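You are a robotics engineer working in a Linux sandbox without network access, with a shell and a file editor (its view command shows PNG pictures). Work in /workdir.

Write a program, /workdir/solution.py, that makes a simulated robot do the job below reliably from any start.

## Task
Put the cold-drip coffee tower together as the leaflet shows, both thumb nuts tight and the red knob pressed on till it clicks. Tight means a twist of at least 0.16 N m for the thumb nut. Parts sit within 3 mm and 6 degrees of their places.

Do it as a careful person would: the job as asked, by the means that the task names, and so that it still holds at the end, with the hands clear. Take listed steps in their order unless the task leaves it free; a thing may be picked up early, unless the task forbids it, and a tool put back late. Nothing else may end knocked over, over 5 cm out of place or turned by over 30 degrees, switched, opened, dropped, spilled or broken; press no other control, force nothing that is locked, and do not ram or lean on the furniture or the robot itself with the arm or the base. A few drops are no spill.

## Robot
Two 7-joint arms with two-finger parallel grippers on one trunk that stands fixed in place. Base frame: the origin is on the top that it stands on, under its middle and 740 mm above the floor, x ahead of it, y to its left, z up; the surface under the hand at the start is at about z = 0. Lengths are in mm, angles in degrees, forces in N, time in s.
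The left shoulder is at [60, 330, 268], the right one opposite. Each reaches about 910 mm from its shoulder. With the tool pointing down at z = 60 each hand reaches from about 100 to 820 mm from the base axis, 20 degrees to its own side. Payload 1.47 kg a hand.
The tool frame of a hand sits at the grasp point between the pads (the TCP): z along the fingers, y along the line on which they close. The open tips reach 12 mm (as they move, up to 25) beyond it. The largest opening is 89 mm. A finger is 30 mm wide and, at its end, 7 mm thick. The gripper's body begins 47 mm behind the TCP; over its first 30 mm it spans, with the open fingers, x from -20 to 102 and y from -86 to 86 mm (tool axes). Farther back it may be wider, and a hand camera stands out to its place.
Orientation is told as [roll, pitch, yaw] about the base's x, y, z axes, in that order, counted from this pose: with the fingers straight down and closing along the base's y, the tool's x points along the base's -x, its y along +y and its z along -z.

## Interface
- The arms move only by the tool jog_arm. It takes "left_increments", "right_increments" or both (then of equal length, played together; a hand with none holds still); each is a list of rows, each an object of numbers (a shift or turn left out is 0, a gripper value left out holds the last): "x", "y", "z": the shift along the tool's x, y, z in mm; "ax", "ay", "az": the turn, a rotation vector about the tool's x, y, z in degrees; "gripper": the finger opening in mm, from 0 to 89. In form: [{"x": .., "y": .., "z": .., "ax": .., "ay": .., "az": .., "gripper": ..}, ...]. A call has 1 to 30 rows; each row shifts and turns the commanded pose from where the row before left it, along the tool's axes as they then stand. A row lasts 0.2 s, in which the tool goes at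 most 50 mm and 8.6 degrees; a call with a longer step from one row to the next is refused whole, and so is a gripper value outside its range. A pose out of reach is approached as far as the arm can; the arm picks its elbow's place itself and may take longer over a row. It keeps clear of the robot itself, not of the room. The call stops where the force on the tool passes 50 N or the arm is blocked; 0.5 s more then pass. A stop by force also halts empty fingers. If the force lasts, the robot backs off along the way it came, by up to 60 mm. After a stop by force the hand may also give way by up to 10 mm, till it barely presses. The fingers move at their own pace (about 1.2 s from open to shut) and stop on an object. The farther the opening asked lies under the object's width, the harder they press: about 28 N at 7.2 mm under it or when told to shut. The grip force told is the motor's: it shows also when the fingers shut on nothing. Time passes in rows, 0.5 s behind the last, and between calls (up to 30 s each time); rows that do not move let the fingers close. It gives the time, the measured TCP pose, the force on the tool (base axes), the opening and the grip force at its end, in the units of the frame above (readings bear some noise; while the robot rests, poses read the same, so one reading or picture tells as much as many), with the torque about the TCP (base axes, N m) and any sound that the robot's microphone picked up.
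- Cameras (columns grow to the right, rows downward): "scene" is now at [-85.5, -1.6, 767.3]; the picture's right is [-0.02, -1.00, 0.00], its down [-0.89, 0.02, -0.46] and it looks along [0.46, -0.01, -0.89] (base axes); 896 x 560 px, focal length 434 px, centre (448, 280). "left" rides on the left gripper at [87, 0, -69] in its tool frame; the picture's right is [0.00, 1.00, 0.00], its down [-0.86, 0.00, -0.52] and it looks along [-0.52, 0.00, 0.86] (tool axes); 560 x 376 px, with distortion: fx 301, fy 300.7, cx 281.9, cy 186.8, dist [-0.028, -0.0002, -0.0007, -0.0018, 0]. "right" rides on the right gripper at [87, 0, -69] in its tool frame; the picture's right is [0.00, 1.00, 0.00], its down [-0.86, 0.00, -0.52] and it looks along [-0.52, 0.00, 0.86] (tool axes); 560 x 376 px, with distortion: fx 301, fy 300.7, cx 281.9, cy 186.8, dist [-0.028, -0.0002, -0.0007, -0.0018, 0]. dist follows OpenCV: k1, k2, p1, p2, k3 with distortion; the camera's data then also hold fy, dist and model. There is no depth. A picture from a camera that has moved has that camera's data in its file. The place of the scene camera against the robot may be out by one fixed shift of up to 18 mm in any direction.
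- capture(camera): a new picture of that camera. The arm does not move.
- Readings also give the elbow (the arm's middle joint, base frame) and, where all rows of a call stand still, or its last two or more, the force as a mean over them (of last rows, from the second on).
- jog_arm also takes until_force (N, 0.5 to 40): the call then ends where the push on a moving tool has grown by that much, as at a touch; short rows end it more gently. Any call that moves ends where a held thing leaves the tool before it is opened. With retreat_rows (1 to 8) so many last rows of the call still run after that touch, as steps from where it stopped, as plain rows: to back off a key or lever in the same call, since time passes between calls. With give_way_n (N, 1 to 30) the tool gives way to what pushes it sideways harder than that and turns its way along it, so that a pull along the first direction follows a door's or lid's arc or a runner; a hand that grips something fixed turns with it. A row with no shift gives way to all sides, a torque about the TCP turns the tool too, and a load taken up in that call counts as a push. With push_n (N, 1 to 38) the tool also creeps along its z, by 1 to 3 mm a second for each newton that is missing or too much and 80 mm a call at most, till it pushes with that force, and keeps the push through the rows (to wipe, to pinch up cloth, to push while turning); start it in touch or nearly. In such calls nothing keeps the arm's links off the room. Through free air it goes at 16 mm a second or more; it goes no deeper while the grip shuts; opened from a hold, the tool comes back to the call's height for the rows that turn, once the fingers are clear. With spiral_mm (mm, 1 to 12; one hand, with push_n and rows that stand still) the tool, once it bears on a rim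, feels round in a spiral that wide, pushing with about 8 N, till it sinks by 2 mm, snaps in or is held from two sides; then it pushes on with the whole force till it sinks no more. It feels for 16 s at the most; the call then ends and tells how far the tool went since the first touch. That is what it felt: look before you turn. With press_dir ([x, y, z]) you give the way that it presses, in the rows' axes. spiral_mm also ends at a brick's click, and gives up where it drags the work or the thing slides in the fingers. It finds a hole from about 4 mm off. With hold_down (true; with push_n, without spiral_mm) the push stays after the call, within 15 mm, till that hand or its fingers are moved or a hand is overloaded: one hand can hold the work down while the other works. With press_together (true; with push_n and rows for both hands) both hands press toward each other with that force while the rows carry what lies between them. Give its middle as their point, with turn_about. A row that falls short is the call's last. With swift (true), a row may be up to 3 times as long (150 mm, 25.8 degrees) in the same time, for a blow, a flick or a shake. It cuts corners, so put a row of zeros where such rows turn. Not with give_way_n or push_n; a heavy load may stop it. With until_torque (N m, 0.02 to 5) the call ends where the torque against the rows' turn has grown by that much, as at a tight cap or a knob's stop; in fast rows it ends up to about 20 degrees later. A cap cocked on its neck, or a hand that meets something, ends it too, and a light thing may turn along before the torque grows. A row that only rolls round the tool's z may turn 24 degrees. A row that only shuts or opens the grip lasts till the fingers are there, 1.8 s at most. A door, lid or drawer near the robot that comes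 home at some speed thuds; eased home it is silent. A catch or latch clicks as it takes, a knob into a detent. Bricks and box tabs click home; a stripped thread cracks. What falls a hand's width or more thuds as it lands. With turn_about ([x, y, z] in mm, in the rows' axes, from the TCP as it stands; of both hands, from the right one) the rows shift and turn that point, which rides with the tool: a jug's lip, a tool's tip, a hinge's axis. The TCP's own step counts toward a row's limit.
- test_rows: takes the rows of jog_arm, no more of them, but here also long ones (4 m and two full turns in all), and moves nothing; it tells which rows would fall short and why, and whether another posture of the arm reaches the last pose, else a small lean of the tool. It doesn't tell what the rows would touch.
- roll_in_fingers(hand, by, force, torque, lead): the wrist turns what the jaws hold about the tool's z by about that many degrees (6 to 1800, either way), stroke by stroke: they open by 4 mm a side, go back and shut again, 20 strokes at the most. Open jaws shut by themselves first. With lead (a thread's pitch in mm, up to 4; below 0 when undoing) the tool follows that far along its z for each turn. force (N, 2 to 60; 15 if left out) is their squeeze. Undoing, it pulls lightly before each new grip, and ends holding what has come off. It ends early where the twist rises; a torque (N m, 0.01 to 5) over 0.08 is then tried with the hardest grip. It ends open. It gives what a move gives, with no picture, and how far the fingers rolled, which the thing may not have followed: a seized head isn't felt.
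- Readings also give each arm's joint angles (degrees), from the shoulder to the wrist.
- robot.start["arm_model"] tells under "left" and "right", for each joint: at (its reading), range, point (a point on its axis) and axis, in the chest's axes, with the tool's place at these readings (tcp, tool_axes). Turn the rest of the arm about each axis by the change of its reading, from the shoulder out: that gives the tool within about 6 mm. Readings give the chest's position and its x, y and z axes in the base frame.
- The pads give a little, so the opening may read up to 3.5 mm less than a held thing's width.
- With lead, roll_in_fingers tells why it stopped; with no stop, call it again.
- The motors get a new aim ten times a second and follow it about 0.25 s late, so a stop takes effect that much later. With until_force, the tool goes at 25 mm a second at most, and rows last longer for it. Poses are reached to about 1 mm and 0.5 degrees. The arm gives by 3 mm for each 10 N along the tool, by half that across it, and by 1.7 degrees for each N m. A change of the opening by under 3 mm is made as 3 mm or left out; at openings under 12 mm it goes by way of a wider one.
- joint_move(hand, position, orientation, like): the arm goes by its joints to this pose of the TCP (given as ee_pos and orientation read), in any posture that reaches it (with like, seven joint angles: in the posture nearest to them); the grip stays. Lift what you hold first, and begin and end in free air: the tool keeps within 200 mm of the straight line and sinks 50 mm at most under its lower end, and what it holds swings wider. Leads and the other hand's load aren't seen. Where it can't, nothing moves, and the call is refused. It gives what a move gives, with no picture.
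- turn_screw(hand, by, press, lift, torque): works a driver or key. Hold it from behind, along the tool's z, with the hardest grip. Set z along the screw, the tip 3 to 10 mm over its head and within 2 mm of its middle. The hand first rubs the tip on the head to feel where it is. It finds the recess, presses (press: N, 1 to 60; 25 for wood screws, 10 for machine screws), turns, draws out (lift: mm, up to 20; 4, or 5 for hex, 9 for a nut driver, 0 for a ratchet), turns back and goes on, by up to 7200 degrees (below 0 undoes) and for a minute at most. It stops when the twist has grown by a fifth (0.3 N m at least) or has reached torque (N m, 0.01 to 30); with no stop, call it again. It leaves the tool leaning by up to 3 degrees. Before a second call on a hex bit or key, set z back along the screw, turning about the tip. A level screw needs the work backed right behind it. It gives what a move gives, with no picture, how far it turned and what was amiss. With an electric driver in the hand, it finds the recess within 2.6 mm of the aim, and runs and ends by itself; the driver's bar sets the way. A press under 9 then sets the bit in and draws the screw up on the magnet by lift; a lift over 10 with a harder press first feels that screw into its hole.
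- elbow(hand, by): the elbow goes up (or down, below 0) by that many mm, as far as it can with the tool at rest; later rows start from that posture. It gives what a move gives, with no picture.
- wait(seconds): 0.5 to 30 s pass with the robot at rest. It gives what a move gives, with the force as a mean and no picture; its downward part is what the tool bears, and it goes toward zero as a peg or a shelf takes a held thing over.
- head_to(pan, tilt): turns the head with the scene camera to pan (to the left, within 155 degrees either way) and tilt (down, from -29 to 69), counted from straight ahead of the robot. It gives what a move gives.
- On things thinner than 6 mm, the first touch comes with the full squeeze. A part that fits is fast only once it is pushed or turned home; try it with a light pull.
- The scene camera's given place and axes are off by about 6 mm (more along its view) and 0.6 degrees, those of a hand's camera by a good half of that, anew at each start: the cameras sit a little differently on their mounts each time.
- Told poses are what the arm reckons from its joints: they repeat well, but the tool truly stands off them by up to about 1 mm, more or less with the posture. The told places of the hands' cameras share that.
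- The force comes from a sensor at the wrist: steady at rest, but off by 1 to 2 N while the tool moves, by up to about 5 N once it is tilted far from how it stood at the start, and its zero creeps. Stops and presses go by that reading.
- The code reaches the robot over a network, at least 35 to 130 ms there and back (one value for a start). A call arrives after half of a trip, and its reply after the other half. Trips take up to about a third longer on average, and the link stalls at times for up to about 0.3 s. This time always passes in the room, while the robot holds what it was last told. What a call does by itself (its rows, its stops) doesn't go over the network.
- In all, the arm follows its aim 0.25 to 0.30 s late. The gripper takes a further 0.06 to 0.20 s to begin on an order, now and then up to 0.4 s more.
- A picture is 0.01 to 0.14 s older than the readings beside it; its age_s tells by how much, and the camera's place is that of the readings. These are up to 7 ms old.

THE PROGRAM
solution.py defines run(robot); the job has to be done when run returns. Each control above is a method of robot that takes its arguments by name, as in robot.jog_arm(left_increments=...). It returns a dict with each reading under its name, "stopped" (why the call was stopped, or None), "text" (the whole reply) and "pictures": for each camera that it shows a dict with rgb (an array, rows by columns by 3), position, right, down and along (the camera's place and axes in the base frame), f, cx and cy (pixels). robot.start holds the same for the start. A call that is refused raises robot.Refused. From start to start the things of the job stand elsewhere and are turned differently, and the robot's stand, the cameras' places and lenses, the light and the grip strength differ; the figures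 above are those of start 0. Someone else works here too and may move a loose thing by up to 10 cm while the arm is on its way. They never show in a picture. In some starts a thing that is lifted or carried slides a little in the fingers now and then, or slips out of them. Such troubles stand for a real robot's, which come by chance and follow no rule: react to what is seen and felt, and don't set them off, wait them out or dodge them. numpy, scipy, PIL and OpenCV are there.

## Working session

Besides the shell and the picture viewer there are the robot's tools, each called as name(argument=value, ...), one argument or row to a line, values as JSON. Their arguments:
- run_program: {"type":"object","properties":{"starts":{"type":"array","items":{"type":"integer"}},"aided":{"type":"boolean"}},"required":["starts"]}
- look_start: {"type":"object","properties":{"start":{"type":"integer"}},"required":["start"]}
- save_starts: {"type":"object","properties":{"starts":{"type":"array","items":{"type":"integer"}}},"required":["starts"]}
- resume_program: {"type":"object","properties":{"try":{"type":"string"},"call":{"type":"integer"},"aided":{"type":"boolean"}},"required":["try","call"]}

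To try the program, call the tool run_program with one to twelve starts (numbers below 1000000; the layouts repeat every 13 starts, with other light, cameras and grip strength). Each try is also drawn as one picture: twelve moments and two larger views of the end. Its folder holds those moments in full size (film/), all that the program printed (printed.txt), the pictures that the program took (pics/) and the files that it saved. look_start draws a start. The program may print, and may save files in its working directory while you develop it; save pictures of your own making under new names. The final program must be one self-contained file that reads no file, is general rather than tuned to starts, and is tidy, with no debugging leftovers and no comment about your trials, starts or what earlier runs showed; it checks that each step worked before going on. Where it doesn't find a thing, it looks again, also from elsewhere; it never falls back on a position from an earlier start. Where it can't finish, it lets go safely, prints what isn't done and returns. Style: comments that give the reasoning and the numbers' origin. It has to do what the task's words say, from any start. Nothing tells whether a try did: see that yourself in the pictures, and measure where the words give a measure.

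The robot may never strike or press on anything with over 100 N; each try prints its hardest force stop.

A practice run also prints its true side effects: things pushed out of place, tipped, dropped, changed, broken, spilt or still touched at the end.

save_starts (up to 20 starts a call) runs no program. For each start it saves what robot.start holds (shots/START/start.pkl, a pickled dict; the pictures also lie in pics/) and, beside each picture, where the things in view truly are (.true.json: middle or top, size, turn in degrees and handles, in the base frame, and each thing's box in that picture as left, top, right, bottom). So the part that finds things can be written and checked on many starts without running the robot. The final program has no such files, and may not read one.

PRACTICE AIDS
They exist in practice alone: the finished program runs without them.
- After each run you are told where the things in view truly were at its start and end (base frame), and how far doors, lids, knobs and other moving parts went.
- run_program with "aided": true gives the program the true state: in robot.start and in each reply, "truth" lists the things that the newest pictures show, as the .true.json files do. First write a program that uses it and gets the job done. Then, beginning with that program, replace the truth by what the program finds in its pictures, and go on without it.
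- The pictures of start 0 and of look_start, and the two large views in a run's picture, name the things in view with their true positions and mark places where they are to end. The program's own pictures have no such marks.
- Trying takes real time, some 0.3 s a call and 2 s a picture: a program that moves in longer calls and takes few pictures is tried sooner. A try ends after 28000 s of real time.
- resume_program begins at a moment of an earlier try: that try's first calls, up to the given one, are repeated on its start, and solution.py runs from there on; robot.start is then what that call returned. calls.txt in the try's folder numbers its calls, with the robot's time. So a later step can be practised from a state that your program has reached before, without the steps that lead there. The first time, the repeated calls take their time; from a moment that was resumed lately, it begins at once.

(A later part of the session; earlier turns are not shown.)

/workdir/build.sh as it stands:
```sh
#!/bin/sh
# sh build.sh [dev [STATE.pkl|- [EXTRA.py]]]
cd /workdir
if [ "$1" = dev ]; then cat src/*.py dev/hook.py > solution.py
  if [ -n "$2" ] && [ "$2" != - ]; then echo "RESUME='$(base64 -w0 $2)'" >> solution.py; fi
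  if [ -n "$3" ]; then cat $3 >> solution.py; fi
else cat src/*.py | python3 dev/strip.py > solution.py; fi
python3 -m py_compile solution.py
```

```bash
cd /workdir && cat src/20_view.py src/30_search.py
```

```text
# ---------------------------------------------------------------- pictures

# Colours as log(red/green), log(blue/green) and log(brightness), each counted
# from the table's own, which takes out the light and the camera's colour cast:
# middle and spread, as sampled from the parts.
COLOURS = {
    "table": ((0.0, 0.0, -0.1), (0.035, 0.035, 0.35)),
    "glass": ((0.065, 0.085, 0.0), (0.035, 0.035, 0.2)),
    "white": ((0.19, 0.10, 0.2), (0.05, 0.06, 0.25)),
    "black": ((0.19, 0.13, -1.0), (0.09, 0.09, 0.4)),
    "brown": ((0.52, -0.10, -0.75), (0.12, 0.09, 0.3)),
    "beech": ((0.46, -0.29, -0.1), (0.08, 0.08, 0.25)),
    "brass": ((0.47, -0.95, -0.55), (0.14, 0.35, 0.5)),
    "red": ((1.15, 0.0, -0.45), (0.28, 0.15, 0.3)),
    "green": ((-0.12, 0.0, -0.4), (0.03, 0.04, 0.2)),
    "blue": ((-0.05, 0.27, -0.2), (0.08, 0.08, 0.22)),
}
TABLE_RGB = np.array([120.0, 145.0, 127.0])


class View:
    """A picture with its camera's pose (`eye`, and `axes` as columns)."""

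    def __init__(self, picture, near=()):
        self.rgb = picture["rgb"]
        self.size = np.array(self.rgb.shape[1::-1])
        self.told_eye = np.array(picture["position"], float)
        told = np.array([picture[k] for k in ("right", "down", "along")], float).T
        self.told_axes = Rotation.from_matrix(told).as_matrix()
        self.told_focal = np.array([picture["f"], picture.get("fy", picture["f"])], float)
        self.centre = np.array([picture["cx"], picture["cy"]], float)
        self.dist = np.array(picture.get("dist", np.zeros(5)), float)
        self.near = list(near)  # the robot's own parts that hide things
        self.correct(np.zeros(7))
        self.classify()

    def correct(self, mount):
        """Applies a mount error: shift (mm) and turn (degrees) in the camera's
        own axes, and the focal length's error (percent)."""
        self.eye = self.told_eye + self.told_axes @ mount[:3]
        self.axes = self.told_axes @ turn(mount[3:6])
        self.focal = self.told_focal * (1 + mount[6] / 100)

    def classify(self):
        """Balances the picture on the green table and gives each pixel's odds for each colour."""
        soft = cv2.GaussianBlur(self.rgb.astype(np.float32), (0, 0), 0.7) + 6
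        few = cv2.resize(soft, None, fx=0.25, fy=0.25, interpolation=cv2.INTER_AREA).reshape(-1, 3)
        u, v = np.log(few[:, 0] / few[:, 1]), np.log(few[:, 2] / few[:, 1])
        green = (u + v < -0.17) & (u < -0.05) & (v < 0) & (v > -0.35) & (few[:, 1] > 60)
        table = np.median(few[green], axis=0) if green.sum() > 50 else TABLE_RGB
        self.balance = np.float32(TABLE_RGB / table)
        log = np.log(soft / table.astype(np.float32))
        tint = np.dstack([log[..., 0] - log[..., 1], log[..., 2] - log[..., 1], log.mean(2)])
        odds = {}
        for name, (middle, spread) in COLOURS.items():
            off = (tint - np.float32(middle)) / np.float32(spread)
            odds[name] = (1 + np.einsum("ijk,ijk->ij", off, off) / 6) ** -4.5
        total = sum(odds.values()) + 0.002
        # Kept as bytes, for a search holds dozens of views at once.
        self.packed = {name: np.uint8(255 * o / total + 0.5) for name, o in odds.items()}

    def odds(self, colour):
        return self.packed[colour] / np.float32(255)

    def balanced(self):
        return self.rgb * self.balance

    def project(self, pts):
        cam = (np.asarray(pts, float) - self.eye) @ self.axes
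        depth = np.maximum(cam[..., 2], 1.0)
        # The clip keeps points far outside the picture from folding back into it.
        x, y = np.clip(cam[..., 0] / depth, -2.2, 2.2), np.clip(cam[..., 1] / depth, -2.2, 2.2)
        k1, k2, p1, p2, k3 = self.dist
        r = x * x + y * y
        gain = 1 + r * (k1 + r * (k2 + r * k3))
        bent = np.stack([x * gain + 2 * p1 * x * y + p2 * (r + 2 * x * x),
                         y * gain + p1 * (r + 2 * y * y) + 2 * p2 * x * y], -1)
        return bent * self.focal + self.centre

    def on_level(self, px, z):
        """Where the rays of pixels meet the level z."""
        px = (np.asarray(px, float).reshape(-1, 1, 2) - self.centre) / self.focal
        rays = np.c_[cv2.undistortPoints(px, np.eye(3), self.dist)[:, 0], np.ones(len(px))] @ self.axes.T
        return self.eye + rays * ((z - self.eye[2]) / np.minimum(rays[:, 2], -1e-3))[:, None]

    def shows(self, px, margin=0):
        return np.all((px >= margin) & (px <= self.size - 1 - margin), axis=-1)

    def sample(self, image, px):
        px = px.astype(np.float32)
        return cv2.remap(image, px[..., 0], px[..., 1], cv2.INTER_LINEAR, borderMode=cv2.BORDER_REPLICATE)

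    def cover(self, things):
        """A picture that is 1 where these things show, else 0."""
        mask = np.zeros(self.size[::-1], np.uint8)
        for thing in things:
            for solid in thing.solids:
                pts = thing.world(np.vstack([solid.outline(top, 12)[0] for top in (False, True)]))
                pts = pts[(pts - self.eye) @ self.axes[:, 2] > 15]
                if len(pts) > 2:
                    cv2.fillConvexPoly(mask, cv2.convexHull(self.project(pts).round().astype(np.int32)), 1)
        return cv2.dilate(mask, np.ones((3, 3))).astype(np.float32)

    def share(self, colour, thing, others):
        """How much of a thing's outline has that colour; 0 if too little of it is in sight."""
        own = self.cover([thing])
        seen = own * (1 - self.cover(others + self.near))
        if not self.shows(self.project(thing.middle)) or seen.sum() < max(0.4 * own.sum(), 40):
            return 0.0
        return float((self.odds(colour) * seen).sum() / seen.sum())

    def hidden(self, pts, things):
        """Which points have one of the things between them and the camera."""
        steps = 1.5 + np.r_[np.arange(0, 20, 1.5), np.arange(20, 260, 4.0)]
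        gap = np.linalg.norm(self.eye - pts, axis=1, keepdims=True)
        way = pts[:, None] + unit(self.eye - pts)[:, None] * np.minimum(steps, gap)[..., None]
        blocked = np.zeros(len(pts), bool)
        for thing in things + self.near:
            blocked |= (thing.distance(way, clear=True) < -0.15).any(1)
        return blocked


# ---------------------------------------------------------------- fine fit on edges

def solid_edges(solid, solids, eye, focal):
    """The edges that one of a thing's solids shows to an eye, in the thing's frame. Each is
    its points, their directions along it, those away from the solid, and whether it rims a hole."""
    step = 2 * np.linalg.norm(eye - np.r_[solid.at, solid.z1]) / focal
    slope = (solid.r0 - solid.r1) / (solid.z1 - solid.z0)
    in_sight = (eye[2] < solid.z0, eye[2] > solid.z1)  # the faces at its foot and top
    for top in (False, True):
        if top and any(s.colour == solid.colour and s.z0 == solid.z1 and s.r0 > solid.r1 + 1 for s in solids):
            continue
        p, n = solid.outline(top, step)
        facing = np.einsum("ij,ij->i", unit(n + slope * UP), unit(eye - p))
        # Glass and brass show the whole rim of such a face. A wall seen at a grazing
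        # angle mirrors the room, and its two edges get mixed up.
        keep = ((facing < 0) | (solid.colour in SEE_THROUGH + ("brass",))) if in_sight[top] else facing > 0.2
        yield p[keep], np.cross(UP, n[keep]), n[keep], False
    if not solid.half.any() and solid.z1 - solid.z0 > 2.5:
        rel = eye - np.r_[solid.at, solid.z0]
        cosine = (solid.r0 - slope * rel[2]) / max(np.hypot(*rel[:2]), 1e-6)
        n = max(1, int((solid.z1 - solid.z0) / step / 2))
        share = (np.arange(n)[:, None] + 0.5) / n
        for side in (-1, 1) if abs(cosine) < 0.95 else ():
            out = heading(bearing(rel) + side * np.degrees(np.arccos(cosine)))
            low = np.r_[solid.at, solid.z0] + solid.r0 * out
            rise = np.r_[solid.at, solid.z1] + solid.r1 * out - low
            yield low + share * rise, np.tile(unit(rise), (n, 1)), np.tile(out, (n, 1)), False
    for hole, top in itertools.product(solid.holes, (True, False) if solid.through else (True,)):
        p, n = solid.hole_outline(hole, top, step)
        # Of a through hole only the outline counts: its upper rim is chamfered.
        keep = ((np.einsum("ij,ij->i", n, eye - p) > 0) != in_sight[top]) | (not solid.through)
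        yield p[keep], np.cross(UP, n[keep]), n[keep], True


def model_edges(thing, view, others):
    """A thing's visible edge points in its own frame, with their normals in the
    picture (pointing off the thing), their solids' numbers and their weights."""
    eye = thing.local(view.eye)
    # The points of one edge err alike, so those of a long edge count less each.
    edges = [(p, along, away, np.full((len(p), 3), (i, min(1, (12 / len(p)) ** 0.5), of_hole)))
             for i, s in enumerate(thing.solids)
             for p, along, away, of_hole in solid_edges(s, thing.solids, eye, view.focal[0]) if len(p)]
    pts, along, away, tags = (np.vstack(column) for column in zip(*edges))
    owner = tags[:, 0].astype(int)
    px = view.project(thing.world(pts))
    normal = unit(view.project(thing.world(pts + 0.1 * along)) - px)[:, ::-1] * (1, -1)
    outward = np.einsum("ij,ij->i", normal, view.project(thing.world(pts + 0.1 * away)) - px)
    normal *= np.sign(outward)[:, None]
    keep = view.shows(px, 4)
    # Behind a point a little off an outer edge must not lie the same material, or
    # there is no contrast to go by; and the point must see the camera.
    beside = pts + 0.6 * away
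    behind = beside[:, None] + unit(beside - eye)[:, None] * np.r_[0, 2, 4, 7, 10, 14:130:6][:, None]
    colours = np.array([s.colour for s in thing.solids])[owner]
    for i, solid in enumerate(thing.solids):
        same = keep & (colours == solid.colour) & (owner != i) & (tags[:, 2] == 0)
        if solid.colour not in SEE_THROUGH and same.any():
            keep[same] = (solid.distance(behind[same]) > 0).all(1)
    keep[keep] = ~view.hidden(thing.world(pts[keep] + 0.3 * away[keep]), others + [thing])
    return pts[keep], normal[keep], owner[keep], tags[keep, 1]


def measure_edges(view, px, normal, colour, reach):
    """Looks along the normals, `reach` pixels each way, for the border of a
    colour. Gives its offsets and a weight from 0 to 1 for their clearness."""
    steps = np.arange(-reach - 3, reach + 3.01, 0.5)
    line = px[:, None] + normal[:, None] * steps[:, None]
    side = normal[:, None, ::-1] * (1, -1)
    picture = view.balanced()
    profile = sum(view.sample(picture, line + k * side) for k in (-1, 0, 1)) / 3
    change = profile[:, 2:] - profile[:, :-2]
    if colour in ("brass", "red", "blue"):
        # Curved, shiny things change in brightness near their border, so a
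        # change along their own colour counts little.
        u, v, _ = COLOURS[colour][0]
        own = unit(TABLE_RGB * np.exp([u, 0, v]))
        change = change - 0.8 * (change @ own)[..., None] * own
    strength = np.linalg.norm(change, axis=2)[:, 3:-3]
    odds = view.sample(view.odds(colour), line)
    border = np.clip(odds[:, :-8] - odds[:, 8:], 0, 1)
    steps = steps[4:-4]
    score = strength * np.exp(-0.5 * (steps / reach) ** 2) * (border + (0.02 if reach > 3 else 0.5))
    rows = np.arange(len(px))[:, None]
    best = np.clip(score.argmax(1), 2, len(steps) - 3)[:, None]
    best = best - 1 + strength[rows, best + np.arange(-1, 2)].argmax(1)[:, None]
    a, b, c = strength[rows, best + np.arange(-1, 2)].T
    peak = (b >= a) & (b >= c)
    offset = steps[best[:, 0]] + 0.25 * np.clip((a - c) / np.minimum(a - 2 * b + c, -1e-6), -1, 1)
    full = 6.0 if colour in SEE_THROUGH else 14.0
    return offset, peak * np.clip(b / full - 0.3, 0, 1)


def fit(free, views, others=(), mount=None, reaches=(9, 6, 3, 2, 2), least=20):
    """Moves things until their edges lie on those of the pictures.

    `free` pairs each thing with how far it may be off: mm along and degrees
    about its own axes. With `mount`, the camera's mount error is fitted too, in
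    place. Gives, for each thing, the share of its edge points that were found,
    counted from `least` of them if fewer are in sight."""
    spread = np.concatenate([np.asarray(s, float) for _, s in free] + [[4, 4, 4, 0.6, 0.6, 0.6, 0.3]])
    if mount is None:
        spread[-7:] = 0
    total = np.zeros(len(spread))
    if mount is not None:
        total[-7:] = mount
    things = [thing for thing, _ in free]
    for reach in reaches:
        blocks = []
        for view, (k, thing) in itertools.product(views, enumerate(things)):
            rest = [t for t in things + list(others) if t is not thing]
            pts, normal, owner, worth = model_edges(thing, view, rest)
            if not len(pts):
                continue
            world = thing.world(pts)
            px = view.project(world)
            offset, weight = np.zeros(len(px)), np.zeros(len(px))
            colours = np.array([thing.solids[i].colour for i in owner])
            for colour in set(colours):
                m = colours == colour
                offset[m], weight[m] = measure_edges(view, px[m], normal[m], colour, reach)
            # How far each point moves along its normal for 1 mm along x, y and z.
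            slope = np.stack([np.einsum("ij,ij->i", normal, view.project(world + 0.01 * e) - px) * 100
                              for e in np.eye(3)], 1)
            row = np.zeros((len(px), len(spread)))
            own = slope @ thing.R
            row[:, 6 * k:6 * k + 6] = np.c_[own, np.radians(np.cross(pts, own))]
            row[:, -7:] = np.c_[-slope @ view.told_axes, -np.radians(np.cross(world - view.eye, slope)) @ view.axes,
                                np.einsum("ij,ij->i", normal, px - view.centre) / 100]
            blocks.append((row, offset, weight * worth, np.full(len(px), k)))
        if not blocks:
            return [0.0] * len(things)
        rows, offsets, weights, source = map(np.concatenate, zip(*blocks))
        # Neighbouring points err alike, so each counts as if it were good to 1.5 px only.
        scaled = rows * spread / 1.5
        prior = np.divide(total, spread, out=np.zeros_like(total), where=spread > 0)
        step = np.zeros(len(spread))
        for cut in np.geomspace(1.5 * reach, max(0.9, 0.4 * reach), 6):
            miss = offsets - rows @ (step * spread)
            w = weights * np.clip(1 - (miss / cut) ** 2, 0, 1) ** 2
            step = np.linalg.solve(scaled.T @ (scaled * w[:, None]) + np.eye(len(spread)),
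                                   scaled.T @ (w * offsets / 1.5) - prior)
        step *= spread
        total += step
        for k, thing in enumerate(things):
            thing.p = thing.p + thing.R @ step[6 * k:6 * k + 3]
            thing.R = thing.R @ turn(step[6 * k + 3:6 * k + 6])
        if mount is not None:
            mount[:] = total[-7:]
            for view in views:
                view.correct(mount)
    found = (np.abs(offsets - rows @ step) < 0.8) & (weights > 0.05)
    return [float(found[source == k].sum() / max((source == k).sum(), least)) for k in range(len(things))]


def fit_near(thing, spread, views, others):
    """`fit` for a thing that may be off by more than the gap between its edges. A long reach can
    slide onto the wrong one, so short ones are tried too, from its known place and all round it."""
    starts = np.minimum(spread[:2], 3.5) * np.array([(0, 0), (1, 0), (-1, 0), (0, 1), (0, -1)])
    tries = [(thing.moved(thing.world((x, y, 0))), (4, 3, 2, 2)) for x, y in starts]
    tries.append((thing.moved(thing.p), (12, 9, 6, 3, 2, 2)))
    found, best = max(((fit([(t, spread)], views, others, reaches=reaches)[0], t) for t, reaches in tries), key=first)
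    thing.p, thing.R = best.p, best.R
    return found


# ---------------------------------------------------------------- search

def cut(colour, z, r, half=(0, 0), holes=()):
    """A level cut through a thing: its colour and height, its outline, and the
    outline of the band round it, in which that colour is not expected."""
    return colour, z, Solid(colour, -1e3, 1e3, r, half=half, holes=holes), Solid(colour, -1e3, 1e3, r + 12, half=half)


def leaflet_cut(z, front):
    """A strip of the leaflet's sloping face; it has a border only at its ends and under its foot."""
    middle = 0.73 * z - 81
    return ("white", z, Solid("white", -1e3, 1e3, 0, half=(209, 14), at=(0, middle)),
            Solid("white", -1e3, 1e3, 0, half=(270, 14 + front / 2), at=(0, middle - front / 2)))


# What to look for. A tall thing is cut twice: only at its true place do both cuts fit.
CUTS = {
    "leaflet": [leaflet_cut(0, 20), leaflet_cut(0, 20), leaflet_cut(50, 0), leaflet_cut(100, 0)],
    "base": [cut("black", 4, 1, (84, 54)), cut("black", 22, 1, (84, 54))],
    "carafe": [cut("glass", 3, 29), cut("glass", 45, 27), cut("glass", 62, 23)],
    "funnel": [cut("black", 12, 24)],
    "walnut": [cut("brown", 7, 8, (67, 21), [(0, 20)])],
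    "cylinder": [cut("red", 35, 26, holes=[(0, 19)])],
    "filter": [cut("white", 1, 17)],
    "dish": [cut("brass", 12, 23)],
    "beech": [cut("beech", 7, 8, (67, 21), [(0, 13)])],
    "nut": [cut("brass", 12, 11.7)],
    "tank": [cut("blue", 21, 28), cut("blue", 77, 28)],
    "lid": [cut("brown", 12, 28)],
    "knob": [cut("red", 7, 10)],
    "holder": [cut("beech", 3, 2, (60, 28)), cut("beech", 31, 2, (60, 28))],
}
CELL = 2.5  # mm; about a pixel of the scene camera


class Map:
    """Pictures laid over each other on the table, within `reach` mm of a middle."""

    def __init__(self, views, middle=(400, 0), reach=(560, 720)):
        self.views = views
        ticks = [np.arange(m - r, m + r, CELL) for m, r in zip(middle, np.broadcast_to(reach, 2))]
        self.grid = np.stack(np.meshgrid(*ticks, [0.0], indexing="ij"), -1)[:, :, 0]

    def evidence(self, colour, z, masks):
        """For each cell of the level z: 1 if it has that colour, -1 if one sees the
        table through it, 0 if it is hidden. One view's say is enough for 0.8."""
        rows, columns = self.grid.shape[:2]
        # The middles of blocks of 4 by 4 cells are projected, and the rest is interpolated.
        coarse = self.grid[::4, ::4] + (1.5 * CELL, 1.5 * CELL, z)
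        votes = np.zeros((rows, columns, 2), np.float32)
        for view, mask in zip(self.views, masks):
            px = cv2.resize(np.float32(view.project(coarse)), None, fx=4, fy=4)[:rows, :columns]
            odds = np.dstack([view.odds(colour) * mask, view.odds("table") * mask])
            votes += cv2.remap(odds, px, None, cv2.INTER_LINEAR)
        return (votes[..., 0] - votes[..., 1]) / (votes.sum(2) + 0.25)

    @staticmethod
    def patterns(inner, outer, yaw):
        """Weights for the mean inside an outline and for that in the band round it."""
        n = int((length(np.abs(outer.at) + outer.half) + outer.r0) / CELL) + 1
        ticks = CELL * np.arange(-n, n + 1)
        pts = np.stack(np.meshgrid(ticks, ticks, [0.0], indexing="ij"), -1)[:, :, 0] @ turn_z(yaw)
        gap = inner.distance(pts)
        inside = np.clip(0.5 - gap / CELL, 0, 1)
        band = np.clip(np.minimum(gap - 1.5, -outer.distance(pts)) / CELL, 0, 1)
        return np.float32(inside / inside.sum()), np.float32(band / band.sum())

    def best(self, kind, known):
        """The likeliest place for a thing among the known ones, and its score from
        0 to 1: its colour must show inside its outline, and the table round it."""
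        thing = Thing(kind, (0, 0, 0))
        masks = [1 - view.cover(known + view.near) for view in self.views]
        layers = [(self.evidence(colour, z, masks), inner, outer) for colour, z, inner, outer in CUTS[kind]]
        free = np.ones(self.grid.shape[:2], np.float32)
        for other in known:
            # Parts may stand on a shelf, but not in anything else.
            if other.height > 10 or not thing.is_round:
                free[other.distance(self.grid + 3 * UP) < 5] = 0

        def at_yaw(yaw):
            inside, band = np.mean([[cv2.filter2D(layer, -1, weights, borderType=cv2.BORDER_CONSTANT)
                                     for weights in self.patterns(inner, outer, yaw)]
                                    for layer, inner, outer in layers], axis=0)
            score = free * np.sqrt(np.maximum(inside, 0) * np.maximum(-band, 0))
            return float(score.max()), yaw, np.unravel_index(score.argmax(), score.shape)

        found = at_yaw(0.0)
        if not thing.is_round:
            found = max(map(at_yaw, np.arange(0, 360 if kind == "leaflet" else 180, 10.0)))
            found = max(map(at_yaw, found[1] + np.arange(-4, 4.1, 2)))
        return found[0], Thing(kind, self.grid[found[2]], found[1])
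```

```bash
cd /workdir && cat src/35_locate.py
```

```text
# ---------------------------------------------------------------- search in any pose

def main_colours(kind):
    """The steel filter is white only from above; on its side it mirrors the table and its own shadow."""
    return {"valve": ("brass",), "filter": ("white", "glass", "black")}.get(kind) or CUTS[kind][0][:1]


def flipped(thing):
    """The thing turned end over end about its middle."""
    return thing.moved(thing.world((0, 0, thing.height)), thing.R @ turn((180, 0, 0)))


class Space:
    """Pictures laid over each other in a box of cells, to find a part that has fallen
    and may lie in any way. Each cell gets a vote on its colour and one on an edge."""

    def __init__(self, kind, views, known, low, high, cell):
        self.kind, self.low, self.cell = kind, np.array(low, float), cell
        grid = np.stack(np.meshgrid(*(np.arange(a, b, cell) for a, b in zip(low, high)), indexing="ij"), -1)
        self.shape, self.grid = np.array(grid.shape[:3]), grid.reshape(-1, 3)
        colours = main_colours(kind)
        filled, alike, opaque = np.zeros((3, len(self.grid)), bool)
        # The leaflet and the robot are known too roughly for more than blanking them out.
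        large = [thing for thing in known if thing.height > 250]
        self.afloat = self.grid[:, 2].copy()  # how far each cell is from anything to rest on
        for thing in (t for t in known if t not in large):
            gaps = thing.distance(self.grid, exact=cell)
            self.afloat = np.minimum(self.afloat, gaps)
            near = np.flatnonzero(gaps < cell / 3)
            for solid in thing.solids:
                inside = near[solid.distance(thing.local(self.grid[near])) < cell / 3]
                filled[inside], alike[inside] = True, solid.colour in colours
                opaque[inside] = solid.colour not in SEE_THROUGH
        votes = sum(self.votes(view, colours, filled, alike, opaque, large) for view in views)
        self.colour, self.edge = votes[0] / (votes[1] + 0.5), votes[2] / (votes[3] + 0.5)
        self.colour[(self.grid[:, 2] < -1) | (opaque & (self.grid[:, 2] > 0))] = -0.7

        rng, thing = np.random.default_rng(0), Thing(kind, (0, 0, 0))
        body = []
        for solid in thing.solids:
            pts, normals = solid.outline(False, 4)
            if solid.colour in colours:
                body += [pts - 1.2 * normals + rise * UP for rise in np.arange(1, solid.z1 - solid.z0, 3)]
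        self.body, self.rims = rng.choice(np.vstack(body), 80), rng.choice(thing.rims(), 80)

    def votes(self, view, colours, filled, alike, opaque, large):
        """One view's votes on colour and edges, each with a 1 where it has a say. It has none on
        cells behind known things, and none on the colour of cells in front of one of that colour."""
        px, depth = view.project(self.grid), (self.grid - view.eye) @ view.axes[:, 2]
        shown = view.shows(px) & (depth > 20)
        column, row = np.clip(px.round().astype(int), 0, view.size - 1).T
        patch = row // 4 * view.size[0] + column // 4
        # Painted from far to near, so the nearest known cell stays in each patch of 4 pixels.
        order = np.flatnonzero(filled & shown)
        order = order[np.argsort(-depth[order])]
        wall, same = np.full(patch.max() + 1, np.inf), np.zeros(patch.max() + 1, bool)
        same[patch[order]] = alike[order]
        wall[patch[order[opaque[order]]]] = depth[order[opaque[order]]]
        seen = shown & (depth < wall[patch] + self.cell) & (view.cover(large + view.near)[row, column] == 0)
        says = seen & ~same[patch]
        slope = np.dstack([cv2.Scharr(view.balanced(), cv2.CV_32F, *way) / 16 for way in ((1, 0), (0, 1))])
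        edges = cv2.GaussianBlur(np.clip(np.linalg.norm(slope, axis=2) / 20 - 0.25, 0, 1), (0, 0), 1.2)
        odds = sum(map(view.odds, colours))
        return np.array([says * (2 * odds[row, column] - 1), says, seen * edges[row, column], seen])

    def at(self, values, pts, p, R, outside=-0.7):
        """The cells' values at these points of the part, for each of many poses."""
        cells = np.rint((pts @ R.transpose(0, 2, 1) + p[:, None] - self.low) / self.cell).astype(int)
        inside = ((cells >= 0) & (cells < self.shape)).all(-1)
        index = np.ravel_multi_index(np.moveaxis(cells, -1, 0), self.shape, mode="clip")
        return np.where(inside, values[index], outside)

    def score(self, p, R):
        afloat = np.clip(self.at(self.afloat, self.rims, p, R, 100).min(1) - 8, 0, 30) / 30
        return self.at(self.colour, self.body, p, R).mean(1) + self.at(self.edge, self.rims, p, R).mean(1) - afloat

    def poses(self, count):
        """The best distinct poses: many random ones are tried, and the best of them improved by small random steps."""
        rng, n = np.random.default_rng(0), 60000
        odds = np.exp(6 * self.colour)
        anchors = self.grid[rng.choice(len(odds), n, p=odds / odds.sum())]
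        # Most parts come to rest upright, upside down or on their side.
        leans = np.where(rng.random(n) < 0.3, rng.uniform(0, 180, n), rng.choice((0, 0, 90, 180), n))
        angles = np.c_[rng.uniform(0, 360, n), leans, rng.uniform(0, 360, n)]
        R = Rotation.from_euler("ZYZ", angles, degrees=True).as_matrix()
        p = anchors - np.einsum("nij,nj->ni", R, rng.choice(self.body, n))
        best = np.argsort(-np.concatenate(list(map(self.score, np.split(p, 12), np.split(R, 12)))))[:250]
        p, R, rows = p[best], R[best], np.arange(250)
        middle = self.body.mean(0)
        for size in np.geomspace(1.5, 0.3, 14):
            # The first of the 24 steps from each pose is none.
            steps = rng.normal(size=(250, 24, 6)) * size * (np.arange(24) > 0)[:, None]
            turned = Rotation.from_rotvec(8 * steps[..., :3].reshape(-1, 3), degrees=True).as_matrix() @ np.repeat(R, 24, 0)
            moved = np.repeat(p + R @ middle, 24, 0) + self.cell * steps[..., 3:].reshape(-1, 3) - turned @ middle
            best = 24 * rows + self.score(moved, turned).reshape(250, 24).argmax(1)
            p, R = moved[best], turned[best]
        things = []
        for k in np.argsort(-self.score(p, R)):
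            thing = Thing(self.kind, p[k], R=R[k])
            if all(length(t.middle - thing.middle) > 3 * self.cell or abs(t.R[:, 2] @ R[k][:, 2]) < 0.9 for t in things):
                things.append(thing)
        return things[:count]


def resting(thing, known):
    """The ways in which a round part could rest where it is: upright and on its head,
    on whatever is under it, and on its side, pointing every 24 degrees."""
    plumb = flat(thing.middle) + np.arange(thing.middle[2], 0, -0.2)[:, None] * UP
    floor = plumb[np.min([t.distance(plumb) for t in known if t.kind != "leaflet"], axis=0) < 0, 2].max(initial=0)
    upright = Thing(thing.kind, flat(thing.middle) + floor * UP)
    turns = [turn_z(way) @ turn((0, 90, 0)) for way in range(0, 360, 24)]
    return [upright, flipped(upright)], [thing.moved(thing.middle - R[:, 2] * thing.height / 2, R) for R in turns]


def can_stay(thing, known):
    """Whether a part could keep that pose. It can't be in the leaflet or the robot; and unless
    it touches something, it must be on the table with its middle lower than a tip of 12 degrees would take it."""
    rims = thing.rims()
    gaps = [(t.distance(rims).min(), t.height > 250) for t in known]
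    if any(large and gap < -13 for gap, large in gaps):
        return False
    heights = [-((rims - thing.middle) @ turn(tip)[2]).min() for tip in 12 * heading(np.arange(0, 360, 45))]
    return min(gaps)[0] < 5 or abs(rims[:, 2].min()) < 4 and min(heights) > thing.middle[2] - rims[:, 2].min() - 1.5


def hollow(thing, views, known):
    """Nut and knob look nearly alike from both ends, but for the blind hole in the foot.
    Above 0 if the foot is dark in its middle, below 0 if not, and 0 if no view shows it."""
    spots = thing.world(np.vstack([np.zeros(3), 5.5 * heading(np.arange(0, 360, 45))]))
    dark = []
    for view in views:
        px = view.project(spots)
        if unit(thing.p - view.eye) @ thing.R[:, 2] > 0.4 and view.shows(px).all() and not view.hidden(spots[:1], known)[0]:
            light = np.log(view.sample(cv2.GaussianBlur(view.balanced(), (0, 0), 0.7), px[None])[0] + 6).mean(1)
            dark.append(np.median(light[1:]) - light[0])
    # The hole is darker than the face round it by 0.6 in log brightness, and a dome by none.
    return float(np.clip(np.mean(dark) - 0.25, -0.15, 0.15)) if dark else 0.0


def locate(kind, views, known, spot, guesses):
    """The pose of a fallen part near a spot that the views bear out best, and a score for it."""
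    space = Space(kind, views, known, flat(spot) - (135, 135, 3), spot + (135, 135, 110), 3.0)

    def judged(things, spread=(4, 4, 4, 8, 8), credit=0.0):
        for thing in things:
            free = [(thing, spread + (0 if thing.is_round else 5,))]
            found, = fit(free, views, known, reaches=(9, 6, 4, 3, 2, 2), least=100)
            if kind in BLIND:
                found += hollow(thing, views, known) - hollow(flipped(thing), views, known)
            colour = space.at(space.colour, space.body, thing.p[None], thing.R[None]).mean()
            note("  pose", found, colour, thing.middle, thing.lean, can_stay(thing, known))
            yield found + colour / 3 + credit - 0.3 * (not can_stay(thing, known)), thing

    poses = space.poses(3)
    best = max(judged(poses + [flipped(t) for t in poses if t.is_round]), key=first)
    # A pose that is free to lean and rise fits some edges by chance, hence the credit for those that aren't.
    if kind in CUTS:
        guesses = guesses + [Map(views, spot[:2], 135).best(kind, known)[1]]
    results = [best, *judged(guesses, (2, 2, 2, 1, 1), 0.05)]
    if best[1].is_round:
        level, lying = resting(best[1], known)
        results += [*judged(level, (4, 4, 0.3, 0.2, 0.2), 0.05), *judged(lying)]
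    # The best may not have come to rest in its fit yet, or have taken one edge for the next.
    best = max(results, key=first)
    nudges = np.vstack([np.zeros(3), 4 * np.eye(3), -4 * np.eye(3)])
    return max(best, *judged([best[1].moved(p) for p in best[1].world(nudges)]), key=first)
```

```bash
cd /workdir && sh build.sh && cmp solution.py tmp/final_030.py && echo same; awk 'length>125' solution.py | wc -l; grep -n "note(\|open(\|pickle\|truth\|trial\|practice" solution.py; python3 -m pyflakes solution.py 2>&1 | head; tail -12 solution.py; md5sum solution.py
```

```text
same
0
python3.13: No module named pyflakes
                self.park(arm)
            except Trouble as trouble:
                print(f"Not parked: {trouble}.")


def run(robot):
    job = Job(robot)
    if job.prepare():
        job.build()
    job.stand_clear()
    left = [step.kind for step in STEPS[job.done:]]
    print(f"Not done: {', '.join(left)}." if left else "The tower is built, both nuts are tight and the knob has clicked.")
beca9ae6e366de49325d0f48be93cb69  solution.py
```

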